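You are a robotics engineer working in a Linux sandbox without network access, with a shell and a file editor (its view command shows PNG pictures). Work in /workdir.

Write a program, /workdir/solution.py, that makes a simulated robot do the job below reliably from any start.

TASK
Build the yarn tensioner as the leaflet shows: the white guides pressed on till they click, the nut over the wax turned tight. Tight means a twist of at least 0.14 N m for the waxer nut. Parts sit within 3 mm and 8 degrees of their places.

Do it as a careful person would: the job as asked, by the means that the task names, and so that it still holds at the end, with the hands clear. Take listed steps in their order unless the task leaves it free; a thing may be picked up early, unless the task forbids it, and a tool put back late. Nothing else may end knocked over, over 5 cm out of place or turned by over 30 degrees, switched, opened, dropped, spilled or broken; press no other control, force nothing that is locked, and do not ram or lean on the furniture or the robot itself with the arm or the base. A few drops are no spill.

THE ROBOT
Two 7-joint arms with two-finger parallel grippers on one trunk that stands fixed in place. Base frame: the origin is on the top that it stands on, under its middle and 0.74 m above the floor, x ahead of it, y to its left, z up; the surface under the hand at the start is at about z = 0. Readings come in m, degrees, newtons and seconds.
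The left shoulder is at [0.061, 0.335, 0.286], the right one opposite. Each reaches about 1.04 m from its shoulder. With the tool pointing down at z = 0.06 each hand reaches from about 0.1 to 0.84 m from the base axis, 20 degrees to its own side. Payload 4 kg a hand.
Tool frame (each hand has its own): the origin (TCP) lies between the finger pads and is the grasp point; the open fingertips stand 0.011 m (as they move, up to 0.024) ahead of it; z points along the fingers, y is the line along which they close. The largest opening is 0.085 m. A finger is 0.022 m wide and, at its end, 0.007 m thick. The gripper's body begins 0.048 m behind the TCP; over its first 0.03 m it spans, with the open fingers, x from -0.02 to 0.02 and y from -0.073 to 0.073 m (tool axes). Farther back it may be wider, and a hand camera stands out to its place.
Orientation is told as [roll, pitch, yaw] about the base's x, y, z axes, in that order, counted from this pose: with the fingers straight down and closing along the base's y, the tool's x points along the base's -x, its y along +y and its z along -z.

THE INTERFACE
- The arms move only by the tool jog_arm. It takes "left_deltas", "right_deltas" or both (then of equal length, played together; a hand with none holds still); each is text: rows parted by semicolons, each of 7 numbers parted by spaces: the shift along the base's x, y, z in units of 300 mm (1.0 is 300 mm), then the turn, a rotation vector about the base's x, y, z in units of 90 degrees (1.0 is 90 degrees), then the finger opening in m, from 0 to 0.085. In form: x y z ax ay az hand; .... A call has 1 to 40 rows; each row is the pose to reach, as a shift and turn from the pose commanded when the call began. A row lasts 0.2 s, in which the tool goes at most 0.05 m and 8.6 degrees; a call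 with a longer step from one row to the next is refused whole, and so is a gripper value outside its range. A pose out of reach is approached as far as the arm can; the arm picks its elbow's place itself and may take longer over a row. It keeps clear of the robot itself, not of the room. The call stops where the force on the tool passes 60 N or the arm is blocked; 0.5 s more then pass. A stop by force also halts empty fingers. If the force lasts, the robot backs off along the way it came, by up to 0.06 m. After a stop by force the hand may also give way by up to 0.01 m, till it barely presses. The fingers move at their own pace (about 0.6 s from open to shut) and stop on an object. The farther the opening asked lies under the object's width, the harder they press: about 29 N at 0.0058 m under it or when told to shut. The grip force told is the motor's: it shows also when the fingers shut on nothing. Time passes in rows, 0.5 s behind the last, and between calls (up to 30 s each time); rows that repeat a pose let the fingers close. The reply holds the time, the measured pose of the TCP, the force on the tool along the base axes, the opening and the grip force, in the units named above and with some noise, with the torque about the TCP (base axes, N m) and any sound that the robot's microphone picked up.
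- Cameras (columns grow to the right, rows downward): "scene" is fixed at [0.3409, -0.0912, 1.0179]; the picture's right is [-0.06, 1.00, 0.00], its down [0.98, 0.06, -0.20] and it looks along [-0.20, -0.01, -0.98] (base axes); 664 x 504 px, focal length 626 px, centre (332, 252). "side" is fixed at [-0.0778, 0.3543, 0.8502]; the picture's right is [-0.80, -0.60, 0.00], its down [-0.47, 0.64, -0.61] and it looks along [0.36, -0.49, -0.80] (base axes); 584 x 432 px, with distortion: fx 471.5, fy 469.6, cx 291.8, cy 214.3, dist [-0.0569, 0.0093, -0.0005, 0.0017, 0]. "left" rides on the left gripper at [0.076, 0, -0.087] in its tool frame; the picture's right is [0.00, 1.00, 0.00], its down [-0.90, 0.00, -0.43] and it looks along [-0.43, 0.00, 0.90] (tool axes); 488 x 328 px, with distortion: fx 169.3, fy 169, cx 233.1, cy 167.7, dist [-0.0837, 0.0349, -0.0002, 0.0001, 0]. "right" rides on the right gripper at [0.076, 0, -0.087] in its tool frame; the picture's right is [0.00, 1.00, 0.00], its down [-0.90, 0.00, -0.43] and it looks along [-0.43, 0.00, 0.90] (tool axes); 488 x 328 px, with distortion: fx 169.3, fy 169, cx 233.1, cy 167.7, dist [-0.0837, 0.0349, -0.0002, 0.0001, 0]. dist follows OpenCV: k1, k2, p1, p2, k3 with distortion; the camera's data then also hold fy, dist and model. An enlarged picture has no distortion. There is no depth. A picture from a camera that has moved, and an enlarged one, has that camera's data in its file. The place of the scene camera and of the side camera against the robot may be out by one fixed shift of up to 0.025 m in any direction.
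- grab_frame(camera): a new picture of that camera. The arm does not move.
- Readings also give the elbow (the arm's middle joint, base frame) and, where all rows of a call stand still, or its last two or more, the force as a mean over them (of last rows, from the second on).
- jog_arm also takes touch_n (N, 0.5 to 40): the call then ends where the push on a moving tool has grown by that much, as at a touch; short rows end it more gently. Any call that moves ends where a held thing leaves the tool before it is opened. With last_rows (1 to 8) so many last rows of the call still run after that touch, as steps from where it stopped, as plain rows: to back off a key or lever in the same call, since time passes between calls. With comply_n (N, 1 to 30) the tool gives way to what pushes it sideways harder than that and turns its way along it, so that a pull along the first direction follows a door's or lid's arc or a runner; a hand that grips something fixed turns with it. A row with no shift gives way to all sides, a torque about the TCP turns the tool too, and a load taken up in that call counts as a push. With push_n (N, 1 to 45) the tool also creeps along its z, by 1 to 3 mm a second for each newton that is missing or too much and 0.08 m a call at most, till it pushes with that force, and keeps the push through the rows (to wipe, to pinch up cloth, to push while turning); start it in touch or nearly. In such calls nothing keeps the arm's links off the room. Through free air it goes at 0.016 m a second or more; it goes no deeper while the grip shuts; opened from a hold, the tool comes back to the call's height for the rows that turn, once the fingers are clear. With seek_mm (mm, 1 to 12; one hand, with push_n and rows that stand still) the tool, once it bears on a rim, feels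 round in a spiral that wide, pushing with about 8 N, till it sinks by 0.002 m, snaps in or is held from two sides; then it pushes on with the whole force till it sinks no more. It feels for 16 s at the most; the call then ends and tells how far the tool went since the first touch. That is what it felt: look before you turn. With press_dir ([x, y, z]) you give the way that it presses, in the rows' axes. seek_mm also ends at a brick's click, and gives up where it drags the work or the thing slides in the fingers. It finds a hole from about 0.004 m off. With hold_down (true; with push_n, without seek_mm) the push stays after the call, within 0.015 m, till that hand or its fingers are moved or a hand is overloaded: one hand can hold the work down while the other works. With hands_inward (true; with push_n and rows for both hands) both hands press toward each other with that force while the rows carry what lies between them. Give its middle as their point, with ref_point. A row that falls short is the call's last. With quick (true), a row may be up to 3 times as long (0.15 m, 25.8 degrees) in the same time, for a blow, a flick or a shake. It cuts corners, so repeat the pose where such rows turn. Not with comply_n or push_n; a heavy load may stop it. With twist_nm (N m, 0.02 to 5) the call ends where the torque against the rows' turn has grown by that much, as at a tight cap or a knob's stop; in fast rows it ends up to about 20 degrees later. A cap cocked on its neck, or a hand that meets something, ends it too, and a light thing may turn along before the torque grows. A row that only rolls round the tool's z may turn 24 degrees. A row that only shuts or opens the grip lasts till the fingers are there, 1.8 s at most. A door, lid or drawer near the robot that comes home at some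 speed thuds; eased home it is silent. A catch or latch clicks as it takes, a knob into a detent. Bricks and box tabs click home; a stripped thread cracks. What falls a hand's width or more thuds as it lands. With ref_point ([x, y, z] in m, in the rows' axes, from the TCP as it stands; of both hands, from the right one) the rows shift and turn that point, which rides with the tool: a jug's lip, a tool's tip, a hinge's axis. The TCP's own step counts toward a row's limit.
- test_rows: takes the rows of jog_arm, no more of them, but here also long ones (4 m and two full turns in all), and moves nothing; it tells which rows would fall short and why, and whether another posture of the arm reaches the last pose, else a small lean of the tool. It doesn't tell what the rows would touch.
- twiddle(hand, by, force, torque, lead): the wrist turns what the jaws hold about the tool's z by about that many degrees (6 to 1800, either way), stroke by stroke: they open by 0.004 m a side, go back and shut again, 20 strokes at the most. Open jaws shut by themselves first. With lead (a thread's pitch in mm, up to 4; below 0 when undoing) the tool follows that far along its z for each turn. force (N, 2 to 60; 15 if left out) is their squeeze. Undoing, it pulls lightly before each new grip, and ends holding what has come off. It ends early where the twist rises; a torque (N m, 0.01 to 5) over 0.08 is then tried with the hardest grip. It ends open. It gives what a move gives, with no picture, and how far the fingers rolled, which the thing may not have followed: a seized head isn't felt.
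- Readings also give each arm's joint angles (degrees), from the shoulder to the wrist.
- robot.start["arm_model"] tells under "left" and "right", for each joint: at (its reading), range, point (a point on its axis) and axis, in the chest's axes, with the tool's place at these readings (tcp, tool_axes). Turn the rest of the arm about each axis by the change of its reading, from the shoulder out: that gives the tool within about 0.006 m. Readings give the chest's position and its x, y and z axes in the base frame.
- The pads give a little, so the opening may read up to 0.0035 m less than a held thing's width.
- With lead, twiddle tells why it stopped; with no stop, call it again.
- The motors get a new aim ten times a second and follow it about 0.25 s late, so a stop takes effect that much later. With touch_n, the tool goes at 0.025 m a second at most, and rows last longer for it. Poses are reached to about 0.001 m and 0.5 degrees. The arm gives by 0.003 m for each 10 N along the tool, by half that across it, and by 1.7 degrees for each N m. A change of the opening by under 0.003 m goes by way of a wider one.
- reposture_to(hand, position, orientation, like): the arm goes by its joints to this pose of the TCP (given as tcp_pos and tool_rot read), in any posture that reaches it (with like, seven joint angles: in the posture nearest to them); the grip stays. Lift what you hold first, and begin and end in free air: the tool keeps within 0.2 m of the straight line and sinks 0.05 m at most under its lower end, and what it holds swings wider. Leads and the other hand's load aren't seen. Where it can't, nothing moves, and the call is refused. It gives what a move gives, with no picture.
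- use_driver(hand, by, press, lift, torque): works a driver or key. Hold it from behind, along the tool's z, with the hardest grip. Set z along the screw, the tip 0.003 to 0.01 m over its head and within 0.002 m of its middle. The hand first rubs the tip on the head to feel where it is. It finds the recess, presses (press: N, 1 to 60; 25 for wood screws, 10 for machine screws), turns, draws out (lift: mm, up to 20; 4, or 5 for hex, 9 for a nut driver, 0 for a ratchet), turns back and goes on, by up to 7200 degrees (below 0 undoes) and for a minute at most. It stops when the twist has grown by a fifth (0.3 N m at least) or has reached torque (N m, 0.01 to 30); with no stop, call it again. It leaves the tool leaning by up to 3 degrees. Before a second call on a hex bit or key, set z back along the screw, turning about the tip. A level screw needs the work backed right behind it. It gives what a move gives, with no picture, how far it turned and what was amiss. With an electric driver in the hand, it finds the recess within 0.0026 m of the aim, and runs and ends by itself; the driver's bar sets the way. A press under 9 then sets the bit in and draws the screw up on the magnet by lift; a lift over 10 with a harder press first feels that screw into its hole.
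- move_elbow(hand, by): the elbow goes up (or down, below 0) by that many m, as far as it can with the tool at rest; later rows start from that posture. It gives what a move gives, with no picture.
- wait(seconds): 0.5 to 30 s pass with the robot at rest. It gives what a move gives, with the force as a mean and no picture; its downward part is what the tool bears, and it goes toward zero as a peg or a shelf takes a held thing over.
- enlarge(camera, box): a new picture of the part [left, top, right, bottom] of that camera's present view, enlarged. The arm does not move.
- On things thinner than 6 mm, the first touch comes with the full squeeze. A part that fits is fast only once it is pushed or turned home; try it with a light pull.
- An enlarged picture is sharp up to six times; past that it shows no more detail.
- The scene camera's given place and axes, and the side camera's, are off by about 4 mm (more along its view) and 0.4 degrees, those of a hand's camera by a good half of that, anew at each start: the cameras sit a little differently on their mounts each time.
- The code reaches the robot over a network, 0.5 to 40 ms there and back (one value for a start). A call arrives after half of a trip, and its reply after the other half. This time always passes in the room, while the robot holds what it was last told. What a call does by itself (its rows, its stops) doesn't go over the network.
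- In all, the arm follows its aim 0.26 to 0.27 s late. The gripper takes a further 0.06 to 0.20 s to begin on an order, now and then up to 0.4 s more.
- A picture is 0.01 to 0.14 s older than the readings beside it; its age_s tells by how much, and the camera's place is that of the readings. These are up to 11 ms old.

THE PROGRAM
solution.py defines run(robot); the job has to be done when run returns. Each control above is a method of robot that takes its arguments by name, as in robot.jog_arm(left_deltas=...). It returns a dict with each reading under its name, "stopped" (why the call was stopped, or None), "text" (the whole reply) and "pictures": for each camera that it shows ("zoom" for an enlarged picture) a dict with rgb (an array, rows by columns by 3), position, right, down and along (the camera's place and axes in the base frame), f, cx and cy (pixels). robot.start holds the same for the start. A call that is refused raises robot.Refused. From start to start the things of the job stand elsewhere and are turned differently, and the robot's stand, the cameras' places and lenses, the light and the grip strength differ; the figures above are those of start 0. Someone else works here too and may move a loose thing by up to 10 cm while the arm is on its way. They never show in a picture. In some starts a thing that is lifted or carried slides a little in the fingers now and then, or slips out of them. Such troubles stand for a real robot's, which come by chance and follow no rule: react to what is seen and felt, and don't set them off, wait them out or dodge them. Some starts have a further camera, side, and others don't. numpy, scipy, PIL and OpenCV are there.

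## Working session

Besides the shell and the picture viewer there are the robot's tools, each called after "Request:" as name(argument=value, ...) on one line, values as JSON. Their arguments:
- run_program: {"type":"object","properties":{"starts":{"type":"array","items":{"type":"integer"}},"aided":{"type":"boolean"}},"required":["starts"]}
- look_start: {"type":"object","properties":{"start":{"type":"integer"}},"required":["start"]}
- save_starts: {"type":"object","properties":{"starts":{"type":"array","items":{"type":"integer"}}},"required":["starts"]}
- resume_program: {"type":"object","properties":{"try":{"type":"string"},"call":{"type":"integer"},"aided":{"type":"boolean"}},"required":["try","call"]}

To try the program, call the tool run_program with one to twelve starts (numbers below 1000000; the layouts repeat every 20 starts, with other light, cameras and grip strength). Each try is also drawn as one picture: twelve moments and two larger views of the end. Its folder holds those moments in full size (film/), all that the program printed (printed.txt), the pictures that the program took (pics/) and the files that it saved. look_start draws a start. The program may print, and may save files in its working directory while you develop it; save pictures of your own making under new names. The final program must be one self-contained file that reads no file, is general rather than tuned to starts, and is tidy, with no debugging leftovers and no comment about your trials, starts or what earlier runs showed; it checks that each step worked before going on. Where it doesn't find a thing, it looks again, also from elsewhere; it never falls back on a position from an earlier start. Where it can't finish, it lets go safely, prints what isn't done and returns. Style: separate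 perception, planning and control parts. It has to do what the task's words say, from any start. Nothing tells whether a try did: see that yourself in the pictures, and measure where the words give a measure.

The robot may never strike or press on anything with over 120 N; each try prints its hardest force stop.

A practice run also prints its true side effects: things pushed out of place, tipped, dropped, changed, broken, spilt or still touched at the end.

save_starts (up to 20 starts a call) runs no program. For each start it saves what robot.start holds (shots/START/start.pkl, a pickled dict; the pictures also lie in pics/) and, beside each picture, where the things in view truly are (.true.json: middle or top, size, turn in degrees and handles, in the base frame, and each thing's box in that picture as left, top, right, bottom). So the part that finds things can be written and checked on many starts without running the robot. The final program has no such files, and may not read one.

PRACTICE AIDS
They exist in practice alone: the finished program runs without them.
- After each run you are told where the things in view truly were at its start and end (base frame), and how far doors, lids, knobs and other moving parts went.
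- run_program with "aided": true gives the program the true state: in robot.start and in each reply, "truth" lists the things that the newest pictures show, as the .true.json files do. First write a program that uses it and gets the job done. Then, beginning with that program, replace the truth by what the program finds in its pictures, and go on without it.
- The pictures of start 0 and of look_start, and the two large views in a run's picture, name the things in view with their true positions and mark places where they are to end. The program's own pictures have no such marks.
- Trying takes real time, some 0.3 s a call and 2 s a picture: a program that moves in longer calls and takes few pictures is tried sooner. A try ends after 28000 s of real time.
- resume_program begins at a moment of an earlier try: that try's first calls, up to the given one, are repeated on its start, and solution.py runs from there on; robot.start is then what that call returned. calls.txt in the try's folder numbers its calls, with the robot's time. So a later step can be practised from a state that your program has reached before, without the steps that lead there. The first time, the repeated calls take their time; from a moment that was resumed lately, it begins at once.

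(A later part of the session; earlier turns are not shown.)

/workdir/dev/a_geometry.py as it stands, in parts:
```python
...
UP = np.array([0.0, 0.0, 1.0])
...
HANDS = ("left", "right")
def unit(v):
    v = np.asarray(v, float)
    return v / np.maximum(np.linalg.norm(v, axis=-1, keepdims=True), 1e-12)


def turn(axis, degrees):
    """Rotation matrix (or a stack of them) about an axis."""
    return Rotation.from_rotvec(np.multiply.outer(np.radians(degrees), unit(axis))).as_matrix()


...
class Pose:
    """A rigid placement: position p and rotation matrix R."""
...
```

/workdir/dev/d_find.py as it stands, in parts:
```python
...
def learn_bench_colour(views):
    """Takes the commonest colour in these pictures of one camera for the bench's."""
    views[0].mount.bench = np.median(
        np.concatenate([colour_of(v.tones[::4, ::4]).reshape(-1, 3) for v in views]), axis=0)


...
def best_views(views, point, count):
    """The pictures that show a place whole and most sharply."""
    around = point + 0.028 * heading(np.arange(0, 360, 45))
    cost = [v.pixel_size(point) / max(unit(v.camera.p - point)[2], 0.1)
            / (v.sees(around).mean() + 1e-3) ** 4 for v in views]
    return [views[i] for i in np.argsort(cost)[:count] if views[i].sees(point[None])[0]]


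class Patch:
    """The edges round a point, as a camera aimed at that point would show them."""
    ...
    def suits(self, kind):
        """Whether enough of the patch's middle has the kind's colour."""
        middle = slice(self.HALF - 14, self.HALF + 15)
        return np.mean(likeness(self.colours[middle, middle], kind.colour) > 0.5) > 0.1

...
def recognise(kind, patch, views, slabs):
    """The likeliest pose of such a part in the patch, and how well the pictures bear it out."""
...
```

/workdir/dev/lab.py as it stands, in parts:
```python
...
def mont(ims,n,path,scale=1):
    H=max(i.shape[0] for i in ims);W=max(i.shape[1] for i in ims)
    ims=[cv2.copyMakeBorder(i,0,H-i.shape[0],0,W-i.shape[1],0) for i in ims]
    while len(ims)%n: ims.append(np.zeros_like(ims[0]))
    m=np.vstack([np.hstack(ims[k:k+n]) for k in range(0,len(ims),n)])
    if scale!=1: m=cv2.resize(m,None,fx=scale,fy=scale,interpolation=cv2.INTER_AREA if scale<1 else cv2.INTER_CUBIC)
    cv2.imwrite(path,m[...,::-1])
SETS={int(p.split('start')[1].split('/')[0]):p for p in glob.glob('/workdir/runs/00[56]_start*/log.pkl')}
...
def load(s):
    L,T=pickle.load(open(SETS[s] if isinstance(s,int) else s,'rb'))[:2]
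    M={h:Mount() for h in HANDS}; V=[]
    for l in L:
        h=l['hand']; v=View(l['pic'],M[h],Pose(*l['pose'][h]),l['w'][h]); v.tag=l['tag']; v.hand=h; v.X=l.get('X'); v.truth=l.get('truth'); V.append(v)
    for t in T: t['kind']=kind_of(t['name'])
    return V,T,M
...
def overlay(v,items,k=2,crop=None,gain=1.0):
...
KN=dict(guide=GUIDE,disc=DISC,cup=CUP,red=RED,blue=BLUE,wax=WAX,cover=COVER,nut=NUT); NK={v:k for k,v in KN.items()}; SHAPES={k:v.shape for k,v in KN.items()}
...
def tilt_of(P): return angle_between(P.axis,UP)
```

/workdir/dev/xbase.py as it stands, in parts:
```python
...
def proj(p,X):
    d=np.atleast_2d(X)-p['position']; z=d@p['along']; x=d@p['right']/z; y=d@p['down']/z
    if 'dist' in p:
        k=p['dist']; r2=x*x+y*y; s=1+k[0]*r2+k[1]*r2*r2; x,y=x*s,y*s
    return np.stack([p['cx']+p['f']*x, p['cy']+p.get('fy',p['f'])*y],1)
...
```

View /workdir/tmp/a.png

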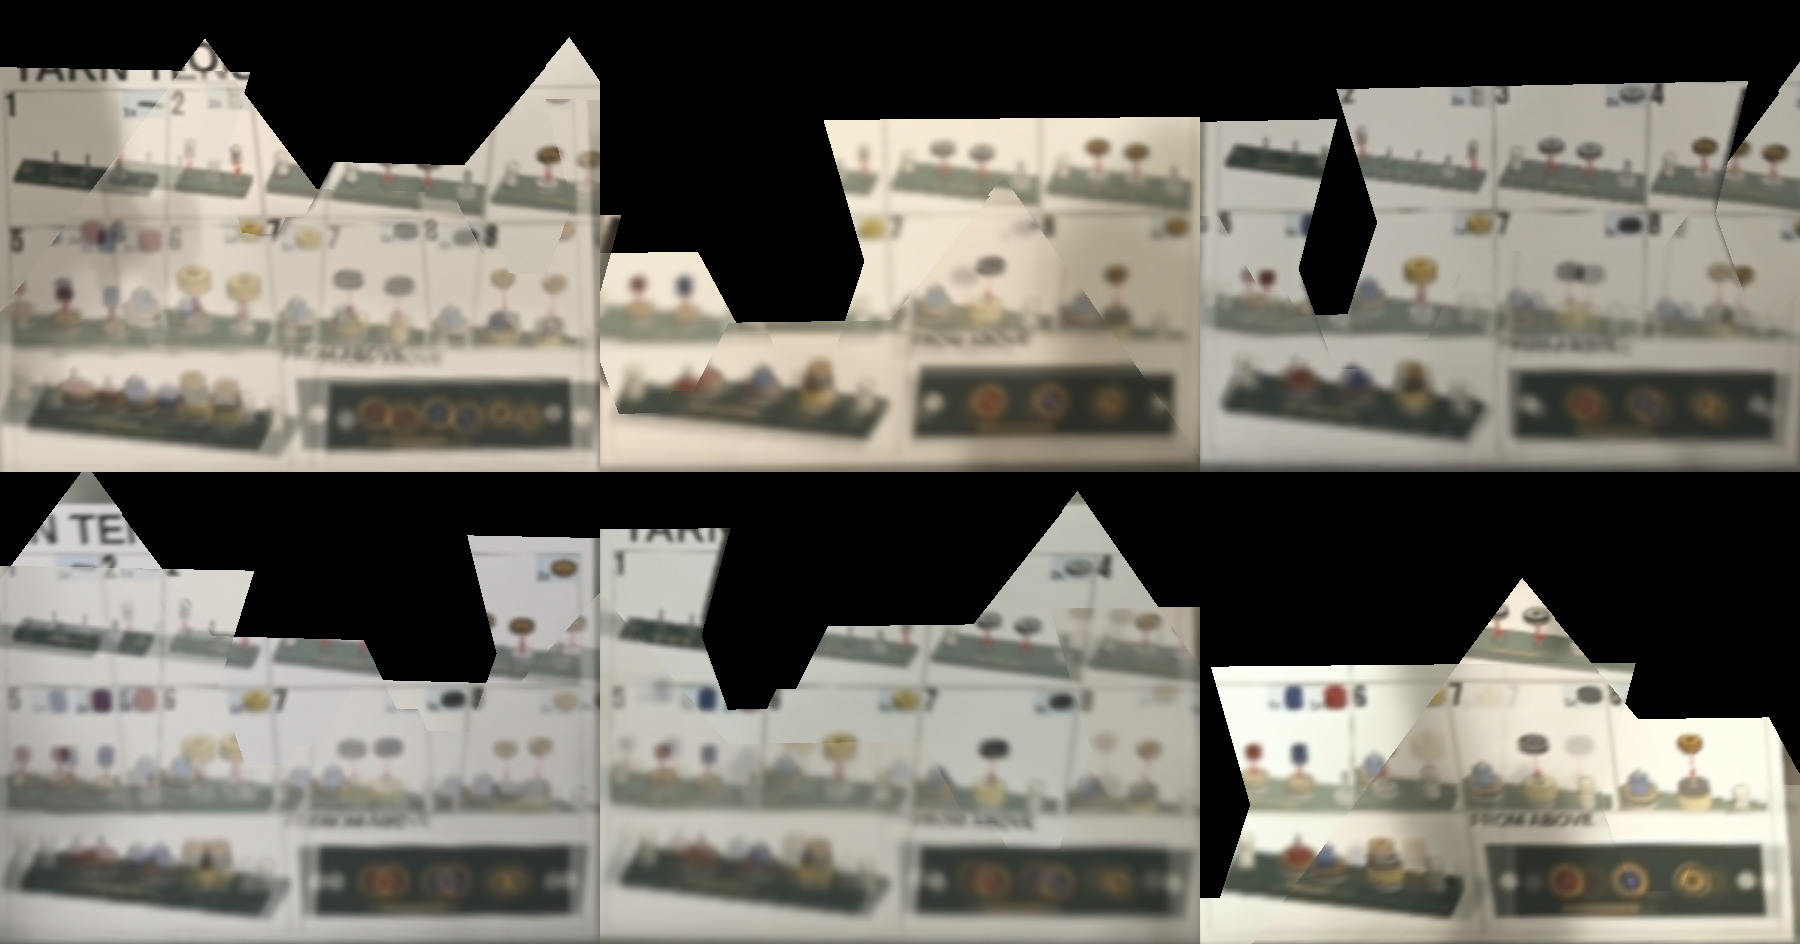

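```bash
cd /workdir; cat > tmp/t13.py <<'E'
exec(open('/workdir/dev/lab.py').read()); exec(open('/workdir/dev/xbase.py').read())
import json
ims=[]
for s in range(20):
    st=pickle.load(open(f'shots/{s}/start.pkl','rb'))
    T=json.load(open(glob.glob(f'shots/{s}/pics/*scene.true.json')[0]))
    T=T if isinstance(T,list) else T.get('things',T)
    l=[t for t in T if 'leaflet' in t['name']][0]; c=np.array(l['centre']); R=turn(UP,l['yaw'])
    o=c*[1,1,0]+R@[0,-.096,0]; a=R@[1,0,0]; b=R@unit([0,.192,.265])
    A,B_=np.meshgrid(np.arange(-.21,.21,.0012),np.arange(.11,-.01,-.0012))
    P=o+A[...,None]*a+B_[...,None]*b
    row=[]
    for cam in ('scene','side','left','right'):
        p=st['pictures'][cam]; u=proj(p,P.reshape(-1,3)).reshape(*A.shape,2).astype(np.float32)
        row.append(cv2.remap(p['rgb'],u[...,0],u[...,1],cv2.INTER_CUBIC))
    ims.append(np.hstack(row[:2]))
mont(ims,2,'tmp/a.png')
E
python tmp/t13.py && echo ok
```

```text
ok
```

View /workdir/tmp/a.png

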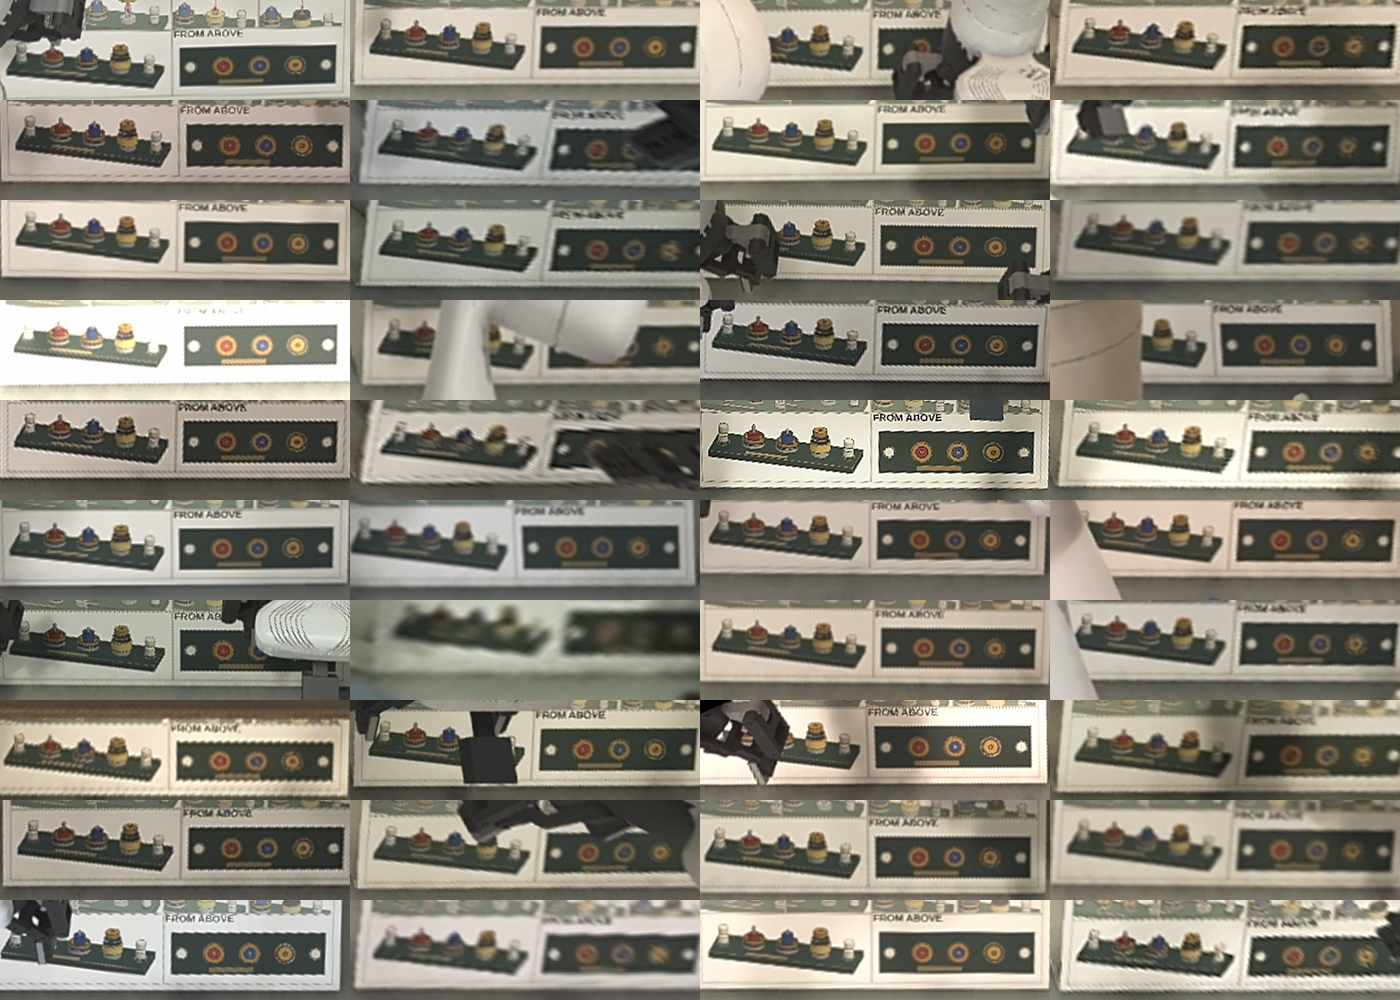

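```bash
cd /workdir; cat > tmp/t14.py <<'E'
exec(open('/workdir/dev/lab.py').read())
CAL=pickle.load(open('tmp/cal2.pkl','rb'))
rng=np.random.default_rng(0)
def slabs_of(T):
    return [(BOARD if t['kind']=='board' else BED_PLATE,Pose(np.array([*t['centre'][:2],0.]),turn(UP,t['yaw']))) for t in T if t['kind'] in('board','bed')]
for s in [int(a) for a in sys.argv[1:]] or sorted(SETS):
    V,T,M=load(s); t0=time.time()
    for h in HANDS:
        learn_bench_colour([v for v in V if v.hand==h and v.tag=='survey'])
        if (s,h) in CAL: M[h].error=CAL[s,h][1]
    vs=[v for v in V if v.tag=='survey']; slabs=slabs_of(T)
    if s==0: print([t for t in T if t['kind']=='board'])
    for t in T:
        if t['kind'] not in KN: continue
        p=np.array(t['centre'])+[*rng.normal(0,.004,2),0]; p[2]=.012
        views=best_views(vs,p,3); patch=Patch(views[0],p); out=[]
        t1=time.time()
        for k in KINDS:
            if patch.suits(k):
                sc,P=recognise(k,patch,views,slabs)
                if P is not None: out.append((round(sc,2),NK[k],round(tilt_of(P)),((P.p-t['centre'])*1e3).round().astype(int).tolist()))
        out.sort(reverse=True)
        bad=not out or out[0][1]!=t['kind'] or abs(out[0][2]-t['tilt'])>8 or np.abs(out[0][3]).max()>4
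        print(s,'BAD' if bad else '   ',t['kind'],t['tilt'],len(views),*[(float(o[0]),*o[1:]) for o in out[:3]],round(time.time()-t1,1))
E
python tmp/t14.py 0 8 13
```

```text
[{'name': 'waxer parts board', 'centre': [0.261, -0.36, 0.005], 'size': [0.18, 0.25, 0.009], 'yaw': -94.0, 'tilt': 0, 'foot_top_z': [0.0, 0.009], 'kind': 'board'}, {'name': 'disc board', 'centre': [0.26, 0.237, 0.005], 'size': [0.18, 0.25, 0.009], 'yaw': -96.0, 'tilt': 0, 'foot_top_z': [0.0, 0.009], 'kind': 'board'}]
0     disc 0 3 (0.75, 'disc', 0, [-2, -1, -3]) (0.24, 'cover', 14, [0, -2, 2]) (0.22, 'guide', 67, [7, 3, 5]) 1.9
0     cup 0 3 (0.51, 'cup', 0, [-1, 0, 1]) (0.37, 'wax', 0, [-1, 0, -5]) (0.24, 'nut', 23, [1, 2, 5]) 1.4
0 BAD red 0 3 (0.51, 'red', 10, [0, -1, -2]) (0.34, 'guide', 0, [-3, 1, 10]) (0.13, 'disc', 105, [-6, -9, 11]) 1.1
0 BAD disc 0 3 (0.52, 'disc', 9, [1, 0, 3]) (0.16, 'guide', 75, [-1, -1, 1]) 0.9
0     cup 24 3 (0.57, 'cup', 25, [-1, -1, -2]) (0.44, 'nut', 22, [-1, -1, 1]) 0.9
0     blue 0 3 (0.45, 'blue', 0, [-2, 0, -2]) (0.2, 'disc', 109, [-1, -9, 5]) (0.2, 'cover', 47, [2, -5, 3]) 1.1
0     wax 24 3 (0.69, 'wax', 23, [2, 0, -2]) (0.51, 'cup', 155, [0, -3, -4]) (0.28, 'nut', 32, [6, -8, -2]) 1.0
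0     cover 0 3 (0.63, 'cover', 0, [3, 0, 1]) (0.3, 'disc', 13, [4, -1, -5]) 0.9
0     guide 90 3 (0.54, 'guide', 90, [3, -1, -1]) (0.31, 'disc', 99, [10, -2, 8]) 1.1
0     guide 0 3 (0.55, 'guide', 0, [3, 0, 1]) (0.18, 'disc', 53, [0, 10, 1]) (0.16, 'cover', 73, [1, 1, -5]) 1.1
0 BAD nut 0 3 (0.19, 'guide', 36, [3, -8, 13]) (0.17, 'disc', 51, [5, 0, 8]) 1.1
8     disc 0 3 (0.59, 'disc', 0, [1, 0, 0]) (0.21, 'guide', 53, [11, 6, 6]) 0.8
8     cup 0 3 (0.63, 'cup', 0, [2, 0, 1]) (0.47, 'nut', 10, [1, -1, 7]) 0.9
8     red 0 3 (0.56, 'red', 0, [2, 0, 1]) (0.17, 'guide', 144, [2, 1, 8]) (0.13, 'disc', 0, [-3, -2, -4]) 1.1
8     disc 17 3 (0.58, 'disc', 18, [2, 0, 1]) (0.18, 'guide', 90, [-2, -7, 6]) 0.9
8     cup 0 3 (0.62, 'cup', 0, [2, 0, 1]) (0.33, 'nut', 22, [0, 1, 9]) 0.9
8     blue 0 3 (0.53, 'blue', 0, [1, 0, 0]) (0.15, 'disc', 124, [2, -3, 6]) 0.8
8     wax 16 3 (0.67, 'wax', 15, [0, 0, 0]) (0.54, 'cup', 164, [-2, 0, -1]) (0.21, 'nut', 0, [-4, -7, -6]) 1.3
8     cover 0 3 (0.6, 'cover', 0, [0, 1, 0]) (0.33, 'disc', 19, [-1, -1, 0]) 0.8
8     guide 0 3 (0.79, 'guide', 0, [-1, 0, 0]) (0.21, 'disc', 54, [3, -9, 3]) 0.6
8 BAD guide 0 3 (0.49, 'guide', 42, [-9, -2, 2]) (0.28, 'disc', 100, [2, 0, -2]) 0.5
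8 BAD nut 0 3 (0.63, 'nut', 14, [-2, 1, -1]) (0.2, 'cup', 131, [1, 3, 4]) 0.7
13     disc 18 3 (0.6, 'disc', 15, [0, 0, 3]) (0.25, 'guide', 0, [-2, 9, 16]) 0.7
13     cup 0 3 (0.53, 'cup', 0, [0, 0, 4]) (0.3, 'nut', 21, [0, -1, 2]) 0.7
13     red 0 2 (0.66, 'red', 0, [0, 0, 3]) (0.26, 'guide', 0, [-1, -3, 15]) (0.14, 'disc', 66, [0, 3, 11]) 0.8
13     disc 0 3 (0.51, 'disc', 0, [0, -2, 1]) (0.18, 'guide', 43, [-4, 9, 11]) 0.6
13     cup 0 3 (0.49, 'cup', 0, [1, -1, 1]) (0.36, 'nut', 6, [5, 0, -4]) 0.7
13 BAD blue 0 3 (0.46, 'blue', 0, [4, 0, 5]) (0.2, 'guide', 150, [1, 5, 7]) (0.14, 'disc', 51, [6, 5, 7]) 0.9
13 BAD wax 0 3 (0.47, 'wax', 0, [3, 0, 6]) (0.38, 'cup', 165, [2, -1, 5]) (0.21, 'nut', 21, [-1, 3, 0]) 1.0
13 BAD cover 0 3 (0.48, 'cover', 0, [7, -1, 5]) (0.24, 'disc', 14, [6, -2, 0]) 0.7
13 BAD guide 0 3 (0.2, 'guide', 31, [8, 5, 8]) (0.17, 'disc', 140, [-1, 1, 2]) 0.5
13     guide 0 3 (0.38, 'guide', 0, [4, -2, 0]) (0.15, 'disc', 103, [2, 5, -1]) (0.12, 'cover', 40, [1, 0, -3]) 1.0
13 BAD nut 46 2 (0.46, 'nut', 48, [3, 0, 7]) (0.19, 'cover', 33, [4, -1, 0]) (0.17, 'cup', 143, [-2, 0, 10]) 1.0
```

```bash
cd /workdir; cat > tmp/t15.py <<'E'
exec(open('/workdir/dev/lab.py').read())
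ims=[]
for s,kind in [(8,'disc'),(9,'disc'),(14,'disc'),(4,'disc'),(0,'nut'),(13,'guide'),(8,'guide')]:
    V,T,M=load(s)
    vs=[v for v in V if v.tag=='survey']
    for t in T:
        if t['kind']!=kind: continue
        p=np.array(t['centre'])
        for v in best_views(vs,p,3):
            ims.append(cv2.resize(overlay(v,[],2,(p,.045)),(200,200)))
    while len(ims)%6: ims.append(np.zeros((200,200,3),np.uint8))
mont(ims,6,'tmp/a.png')
E
python tmp/t15.py && echo ok
```

```text
ok
```

View /workdir/tmp/a.png

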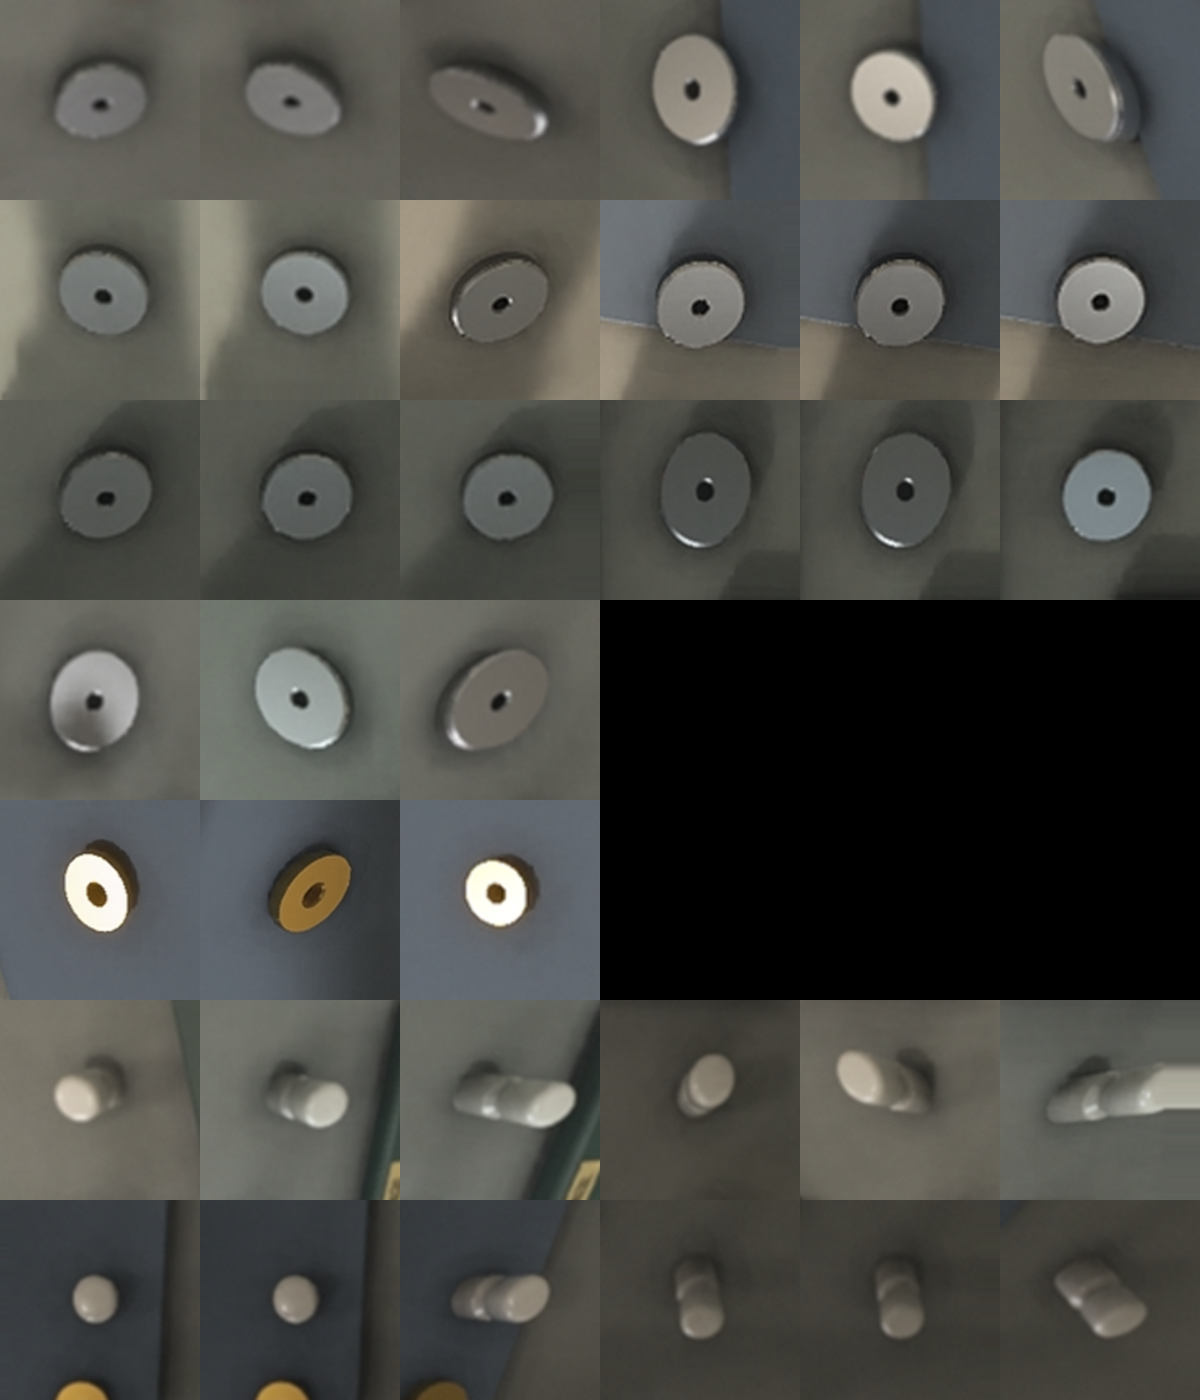

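```bash
cd /workdir; sed -n '/^NUT/,$p' runs/007_start4/log.txt | cut -c1-1000; echo; sed -n '/^GUIDE/,/^DISC/p' runs/007_start4/log.txt | cut -c1-330 | tail -22; python -c "
import pickle
s=pickle.load(open('shots/0/start.pkl','rb')); print(s.keys()); print(s['arm_model']['left']['range'])"
```

```text
NUT
 plan [  8.5  14.3  -0.  136.4   0.   29.3  11.5]
go right t 154.8 err [-0.1  0.2 -0.8] 0.4 [14.1, 14.4, 7.4, 136.5, -4.3, 29.5, 16.5] [0.0, -0.9, -0.4] w 0.0427 0.1 None
move right t 156.6 err [-0.9  0.   0.4] 0.2 [12.3, 22.2, 5.3, 139.9, -6.7, 18.0, 18.8] [0.2, 0.0, -0.8] w 0.0427 0.1 None
move right t 158.0 err [ 0.3 -0.7 -0.9] 0.2 [9.9, 28.8, 2.6, 141.2, -8.0, 9.9, 20.1] [-0.7, 0.2, -0.3] w 0.0427 0.1 None
move right t 159.7 err [0.3 0.  0.1] 0.4 [10.6, 28.8, 3.1, 141.2, -7.8, 10.1, 19.9] [0.0, 0.6, 0.9] w 0.0268 23.7 None
move right t 160.8 err [0.1 1.4 1.6] 0.1 [15.8, 12.2, 8.4, 135.6, -3.0, 32.2, 15.0] [-0.3, -0.2, -0.2] w 0.0268 23.2 None
 plan [ 34.9  17.9  -0.  126.8  -0.   35.2  55.1]
go right t 163.4 err [-1.5 -0.4 -2.1] 0.2 [26.7, 18.6, -10.0, 126.8, 5.6, 35.0, 49.2] [-0.3, -0.5, -0.5] w 0.0268 23.5 None
move right t 164.4 err [ 0.4 -0.3 -0.8] 0.1 [27.4, 22.5, -9.1, 128.5, 7.0, 29.6, 48.0] [0.6, -0.9, -0.8] w 0.0268 23.2 None
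move right t 165.4 err [ 0.6 -0.2  1. ] 0.1 [27.3, 22.2, -9.2, 128.3, 6.9, 29.9, 48.0] [0.2, 0.0, -0.3] w 0.0268 22.8 None
move right t 167.0 err [ 0.5 -0.4  0.1] 0.1 [27.5, 22.8, -9.1, 128.6, 7.2, 29.1, 47.8] [0.5, 0.1, -0.6] w 0.0268 23.5 None
    foot z 63.1 [0.0, 0.01, 0.02]
move right t 168.2 err [ 0.8  1.7 -0.1] 0.1 [27.8, 23.4, -9.0, 128.6, 7.3, 28.4, 47.5] [1.0, 0.0, -0.7] w 0.0268 23.2 stopped in row 3 (right hand): the force on the tool changed by as much as was asked; the commanded pose now lies on the row's line, as far along as the tool got
    foot z 59.9 [-0.03, -0.03, 0.0]
   TEXT time_s: 168.2 | left_tcp_pos: [0.2599, 0.4497, 0.3401] | left_tool_rot: [0.1, -0.1, 179.9] | left_ft_force: [0.5, 0.2, 0.4] | left_moment: [-0.03, 0.0, -0.01] | left_gripper_width: 0.0853 | left_grip_force: 0.0 | left_joint angles: [-30.1, -10.6, 1.0, 109.7, 0.1, 81.0, 31.1] | left_elbow: [-0.0116, 0.2936, 0.6988] | right_tcp_pos: [0.3158, -0.1503, 0.0869] | right_tool_rot: [0.0, 0.1, -90.1] | right_ft_force: [1.0, 0.0, -0.7] | right_moment: [-0.03, -0.03, 0.0] | right_gripper_width: 0.0268 | right_grip_force: 23.2 | right_joint angles: [27.8, 23.4, -9.0, 128.6, 7.3, 28.4, 47.5] | right_elbow: [0.2062, -0.2572, 0.6684] | right joints allow a turn about the tool's z of: [310.0, -200.0] | chest position: [0.0, 0.0001, 0.2859] | chest axes: [[1.0, 0.0, 0.0], [0.0, 1.0, 0.0], [0.0, 0.0, 1.0]] | stopped in row 3 (right hand): the force on the tool changed by as much as was asked; the commande
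   TEXT time_s: 217.6 | left_tcp_pos: [0.2599, 0.4497, 0.3401] | left_tool_rot: [0.1, -0.1, 179.9] | left_ft_force: [-0.5, 0.6, -0.5] | left_mean force: [0.07, -0.24, 0.07] | left_moment: [0.0, 0.04, 0.01] | left_gripper_width: 0.0853 | left_grip_force: 0.0 | left_joint angles: [-30.1, -10.6, 1.0, 109.7, 0.1, 81.0, 31.1] | left_elbow: [-0.0116, 0.2936, 0.6988] | right_tcp_pos: [0.3156, -0.1508, 0.0846] | right_tool_rot: [0.3, 0.1, 90.1] | right_ft_force: [0.5, 0.0, 0.3] | right_mean force: [0.02, -0.21, 0.01] | right_moment: [0.0, 0.05, -0.01] | right_gripper_width: 0.0407 | right_grip_force: 0.1 | right_joint angles: [62.4, 26.2, 36.5, 129.7, -29.3, 32.5, -93.4] | right_elbow: [0.1519, -0.1648, 0.6617] | chest position: [0.0, 0.0001, 0.2859] | chest axes: [[1.0, 0.0, 0.0], [0.0, 1.0, 0.0], [0.0, 0.0, 1.0]] | fingers rolled: 720.0 | strokes: 5
    foot z 57.6 217.6
   TEXT time_s: 276.5 | left_tcp_pos: [0.2599, 0.4497, 0.3401] | left_tool_rot: [0.1, -0.1, 179.9] | left_ft_force: [-0.2, 0.2, -0.5] | left_mean force: [0.05, -0.14, -0.04] | left_moment: [-0.01, -0.03, 0.02] | left_gripper_width: 0.0853 | left_grip_force: 0.1 | left_joint angles: [-30.1, -10.6, 1.0, 109.7, 0.1, 81.0, 31.1] | left_elbow: [-0.0116, 0.2936, 0.6988] | right_tcp_pos: [0.3158, -0.1503, 0.0825] | right_tool_rot: [0.8, 0.4, 90.1] | right_ft_force: [0.3, -0.1, 0.7] | right_mean force: [0.15, 0.09, 0.01] | right_moment: [0.04, -0.02, -0.04] | right_gripper_width: 0.0403 | right_grip_force: 0.0 | right_joint angles: [61.9, 26.7, 35.9, 129.3, -29.0, 32.9, -93.7] | right_elbow: [0.1533, -0.1644, 0.6615] | chest position: [0.0, 0.0001, 0.2859] | chest axes: [[1.0, 0.0, 0.0], [0.0, 1.0, 0.0], [0.0, 0.0, 1.0]] | fingers rolled: 720.0 | strokes: 6
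    foot z 55.5 276.5
   TEXT time_s: 330.8 | left_tcp_pos: [0.2599, 0.4497, 0.3401] | left_tool_rot: [0.1, -0.1, 179.9] | left_ft_force: [0.3, 0.2, -0.8] | left_mean force: [0.11, -0.11, 0.03] | left_moment: [-0.01, 0.0, 0.01] | left_gripper_width: 0.0853 | left_grip_force: 0.0 | left_joint angles: [-30.0, -10.6, 1.0, 109.7, 0.1, 81.0, 31.1] | left_elbow: [-0.0116, 0.2936, 0.6988] | right_tcp_pos: [0.3158, -0.1499, 0.081] | right_tool_rot: [1.1, 0.7, 110.7] | right_ft_force: [0.8, -0.4, 0.2] | right_mean force: [0.01, -0.01, -0.01] | right_moment: [0.01, 0.0, 0.04] | right_gripper_width: 0.0403 | right_grip_force: 0.1 | right_joint angles: [55.7, 25.6, 26.7, 128.8, -21.2, 31.0, -82.1] | right_elbow: [0.169, -0.1836, 0.6628] | chest position: [0.0, 0.0001, 0.2859] | chest axes: [[1.0, 0.0, 0.0], [0.0, 1.0, 0.0], [0.0, 0.0, 1.0]] | fingers rolled: 575.0 | strokes: 6 | stopped: the twist at the wrist rose to the torque
    foot z 54.0 330.8
move right t 332.1 err [ 0.   0.  -0.1] 0.0 [55.7, 25.6, 26.7, 128.8, -21.2, 31.0, -82.1] [-0.5, -0.4, 0.1] w 0.0397 0.0 None
move right t 333.1 err [ 0.2 -0.3  1.4] 0.1 [59.7, 19.8, 31.0, 126.2, -15.5, 38.7, -87.2] [0.2, 1.1, 0.2] w 0.0397 0.1 None

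    foot z 30.7 [0.18, 0.05, 0.03]
move right t 32.8 err [ 0.3 -0.1 -1.3] 0.4 [8.1, 25.0, -22.1, 134.3, 22.6, 23.8, 41.1] [0.9, 4.0, 1.4] w 0.0173 17.2 None
    foot z 24.7 [0.14, 0.0, -0.04]
move right t 33.9 err [ 0.2  0.2 -0.9] 0.5 [10.0, 25.3, -20.7, 134.3, 23.3, 23.6, 39.3] [1.1, 3.2, 0.0] w 0.0173 17.9 None
    foot z 22.1 [0.13, -0.07, 0.0]
move right t 35.3 err [ 0.2 -0.3  1. ] 0.4 [8.5, 25.7, -21.6, 134.3, 23.0, 23.3, 40.8] [0.3, 3.4, 3.3] w 0.0173 17.1 None
    foot z 21.0 [0.1, -0.04, -0.01]
move right t 36.5 err [-0.3 -0.1  3.7] 0.6 [10.0, 25.4, -20.5, 134.8, 23.6, 22.6, 39.1] [0.7, 2.0, 0.9] w 0.0173 17.8 stopped in row 3 (right hand): the force on the tool changed by as much as was asked; the commanded pose now lies on the row's line, as far along as the tool got
    foot z 20.7 [0.06, -0.06, -0.02]
   TEXT time_s: 36.5 | left_tcp_pos: [0.2599, 0.4498, 0.3401] | left_tool_rot: [0.1, -0.1, 179.9] | left_ft_force: [0.6, -0.5, -0.8] | left_moment: [-0.01, 0.01, 0.02] | left_gripper_width: 0.0853 | left_grip_force: 0.0 | left_joint angles: [-30.2, -10.6, 0.9, 109.7, 0.1, 81.0, 31.1] | left_elbow: [-0.0085, 0.293, 0.699] | right
move right t 38.3 err [ 0.3 -0.1 -0.2] 0.7 [9.1, 25.6, -21.1, 134.6, 23.3, 22.8, 40.1] [1.0, 3.2, 7.5] w 0.0173 17.0 None
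 push 8 20.5
   TEXT time_s: 38.3 | left_tcp_pos: [0.2599, 0.4498, 0.3401] | left_tool_rot: [0.1, 0.0, 179.9] | left_ft_force: [1.0, -0.5, -0.3] | left_mean force: [0.0, -0.05, 0.09] | left_moment: [-0.02, 0.03, -0.02] | left_gripper_width: 0.0853 | left_grip_force: 0.1 | left_joint angles: [-30.2, -10.6, 0.9, 109.7, 0.1, 81.0, 31.1] | left_
move right t 40.1 err [0.1 0.1 0.1] 0.1 [9.2, 25.6, -21.0, 134.5, 23.4, 22.9, 40.0] [-0.5, 3.1, 13.5] w 0.0173 17.6 None
 push 15 20.6
   TEXT time_s: 40.1 | left_tcp_pos: [0.2599, 0.4498, 0.3401] | left_tool_rot: [0.1, 0.0, 179.9] | left_ft_force: [0.3, 0.1, -0.5] | left_mean force: [-0.08, -0.16, -0.03] | left_moment: [-0.03, -0.02, 0.02] | left_gripper_width: 0.0853 | left_grip_force: 0.2 | left_joint angles: [-30.2, -10.6, 0.9, 109.7, 0.1, 81.0, 31.1] | lef
move right t 41.8 err [ 0.1  0.5 -5.1] 0.1 [10.0, 26.5, -20.1, 134.8, 24.2, 21.7, 39.2] [-2.3, 2.9, 22.0] w 0.0173 17.2 None
 push 25 15.5
   TEXT time_s: 41.8 | left_tcp_pos: [0.2599, 0.4498, 0.3401] | left_tool_rot: [0.1, 0.0, 179.9] | left_ft_force: [-0.5, -0.1, -0.4] | left_mean force: [-0.13, 0.12, -0.2] | left_moment: [0.0, -0.02, -0.01] | left_gripper_width: 0.0853 | left_grip_force: 0.0 | left_joint angles: [-30.2, -10.6, 0.9, 109.7, 0.1, 81.0, 31.1] | left
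move right t 44.2 err [0.  0.2 0. ] 0.0 [10.1, 26.4, -20.1, 134.8, 24.2, 21.7, 39.2] [-0.4, -0.8, -0.4] w 0.0303 0.1 None
move right t 45.1 err [-1.9 -3.  -6.8] 0.6 [2.6, 18.8, -28.2, 131.3, 16.3, 33.4, 46.7] [-0.2, -0.4, 0.0] w 0.0303 0.1 None
DISC
dict_keys(['stopped', 'text', 'time_s', 'left_tcp_pos', 'left_tool_rot', 'left_ft_force', 'left_moment', 'left_gripper_width', 'left_grip_force', 'left_joint angles', 'left_elbow', 'right_tcp_pos', 'right_tool_rot', 'right_ft_force', 'right_moment', 'right_gripper_width', 'right_grip_force', 'right_joint angles', 'right_elbow', 'chest position', 'chest axes', 'pictures', 'arm_model'])
[[-175.0, 175.0], [-126.0, 126.0], [-175.0, 175.0], [2.0, 145.0], [-175.0, 175.0], [-117.0, 117.0], [-175.0, 175.0]]
```

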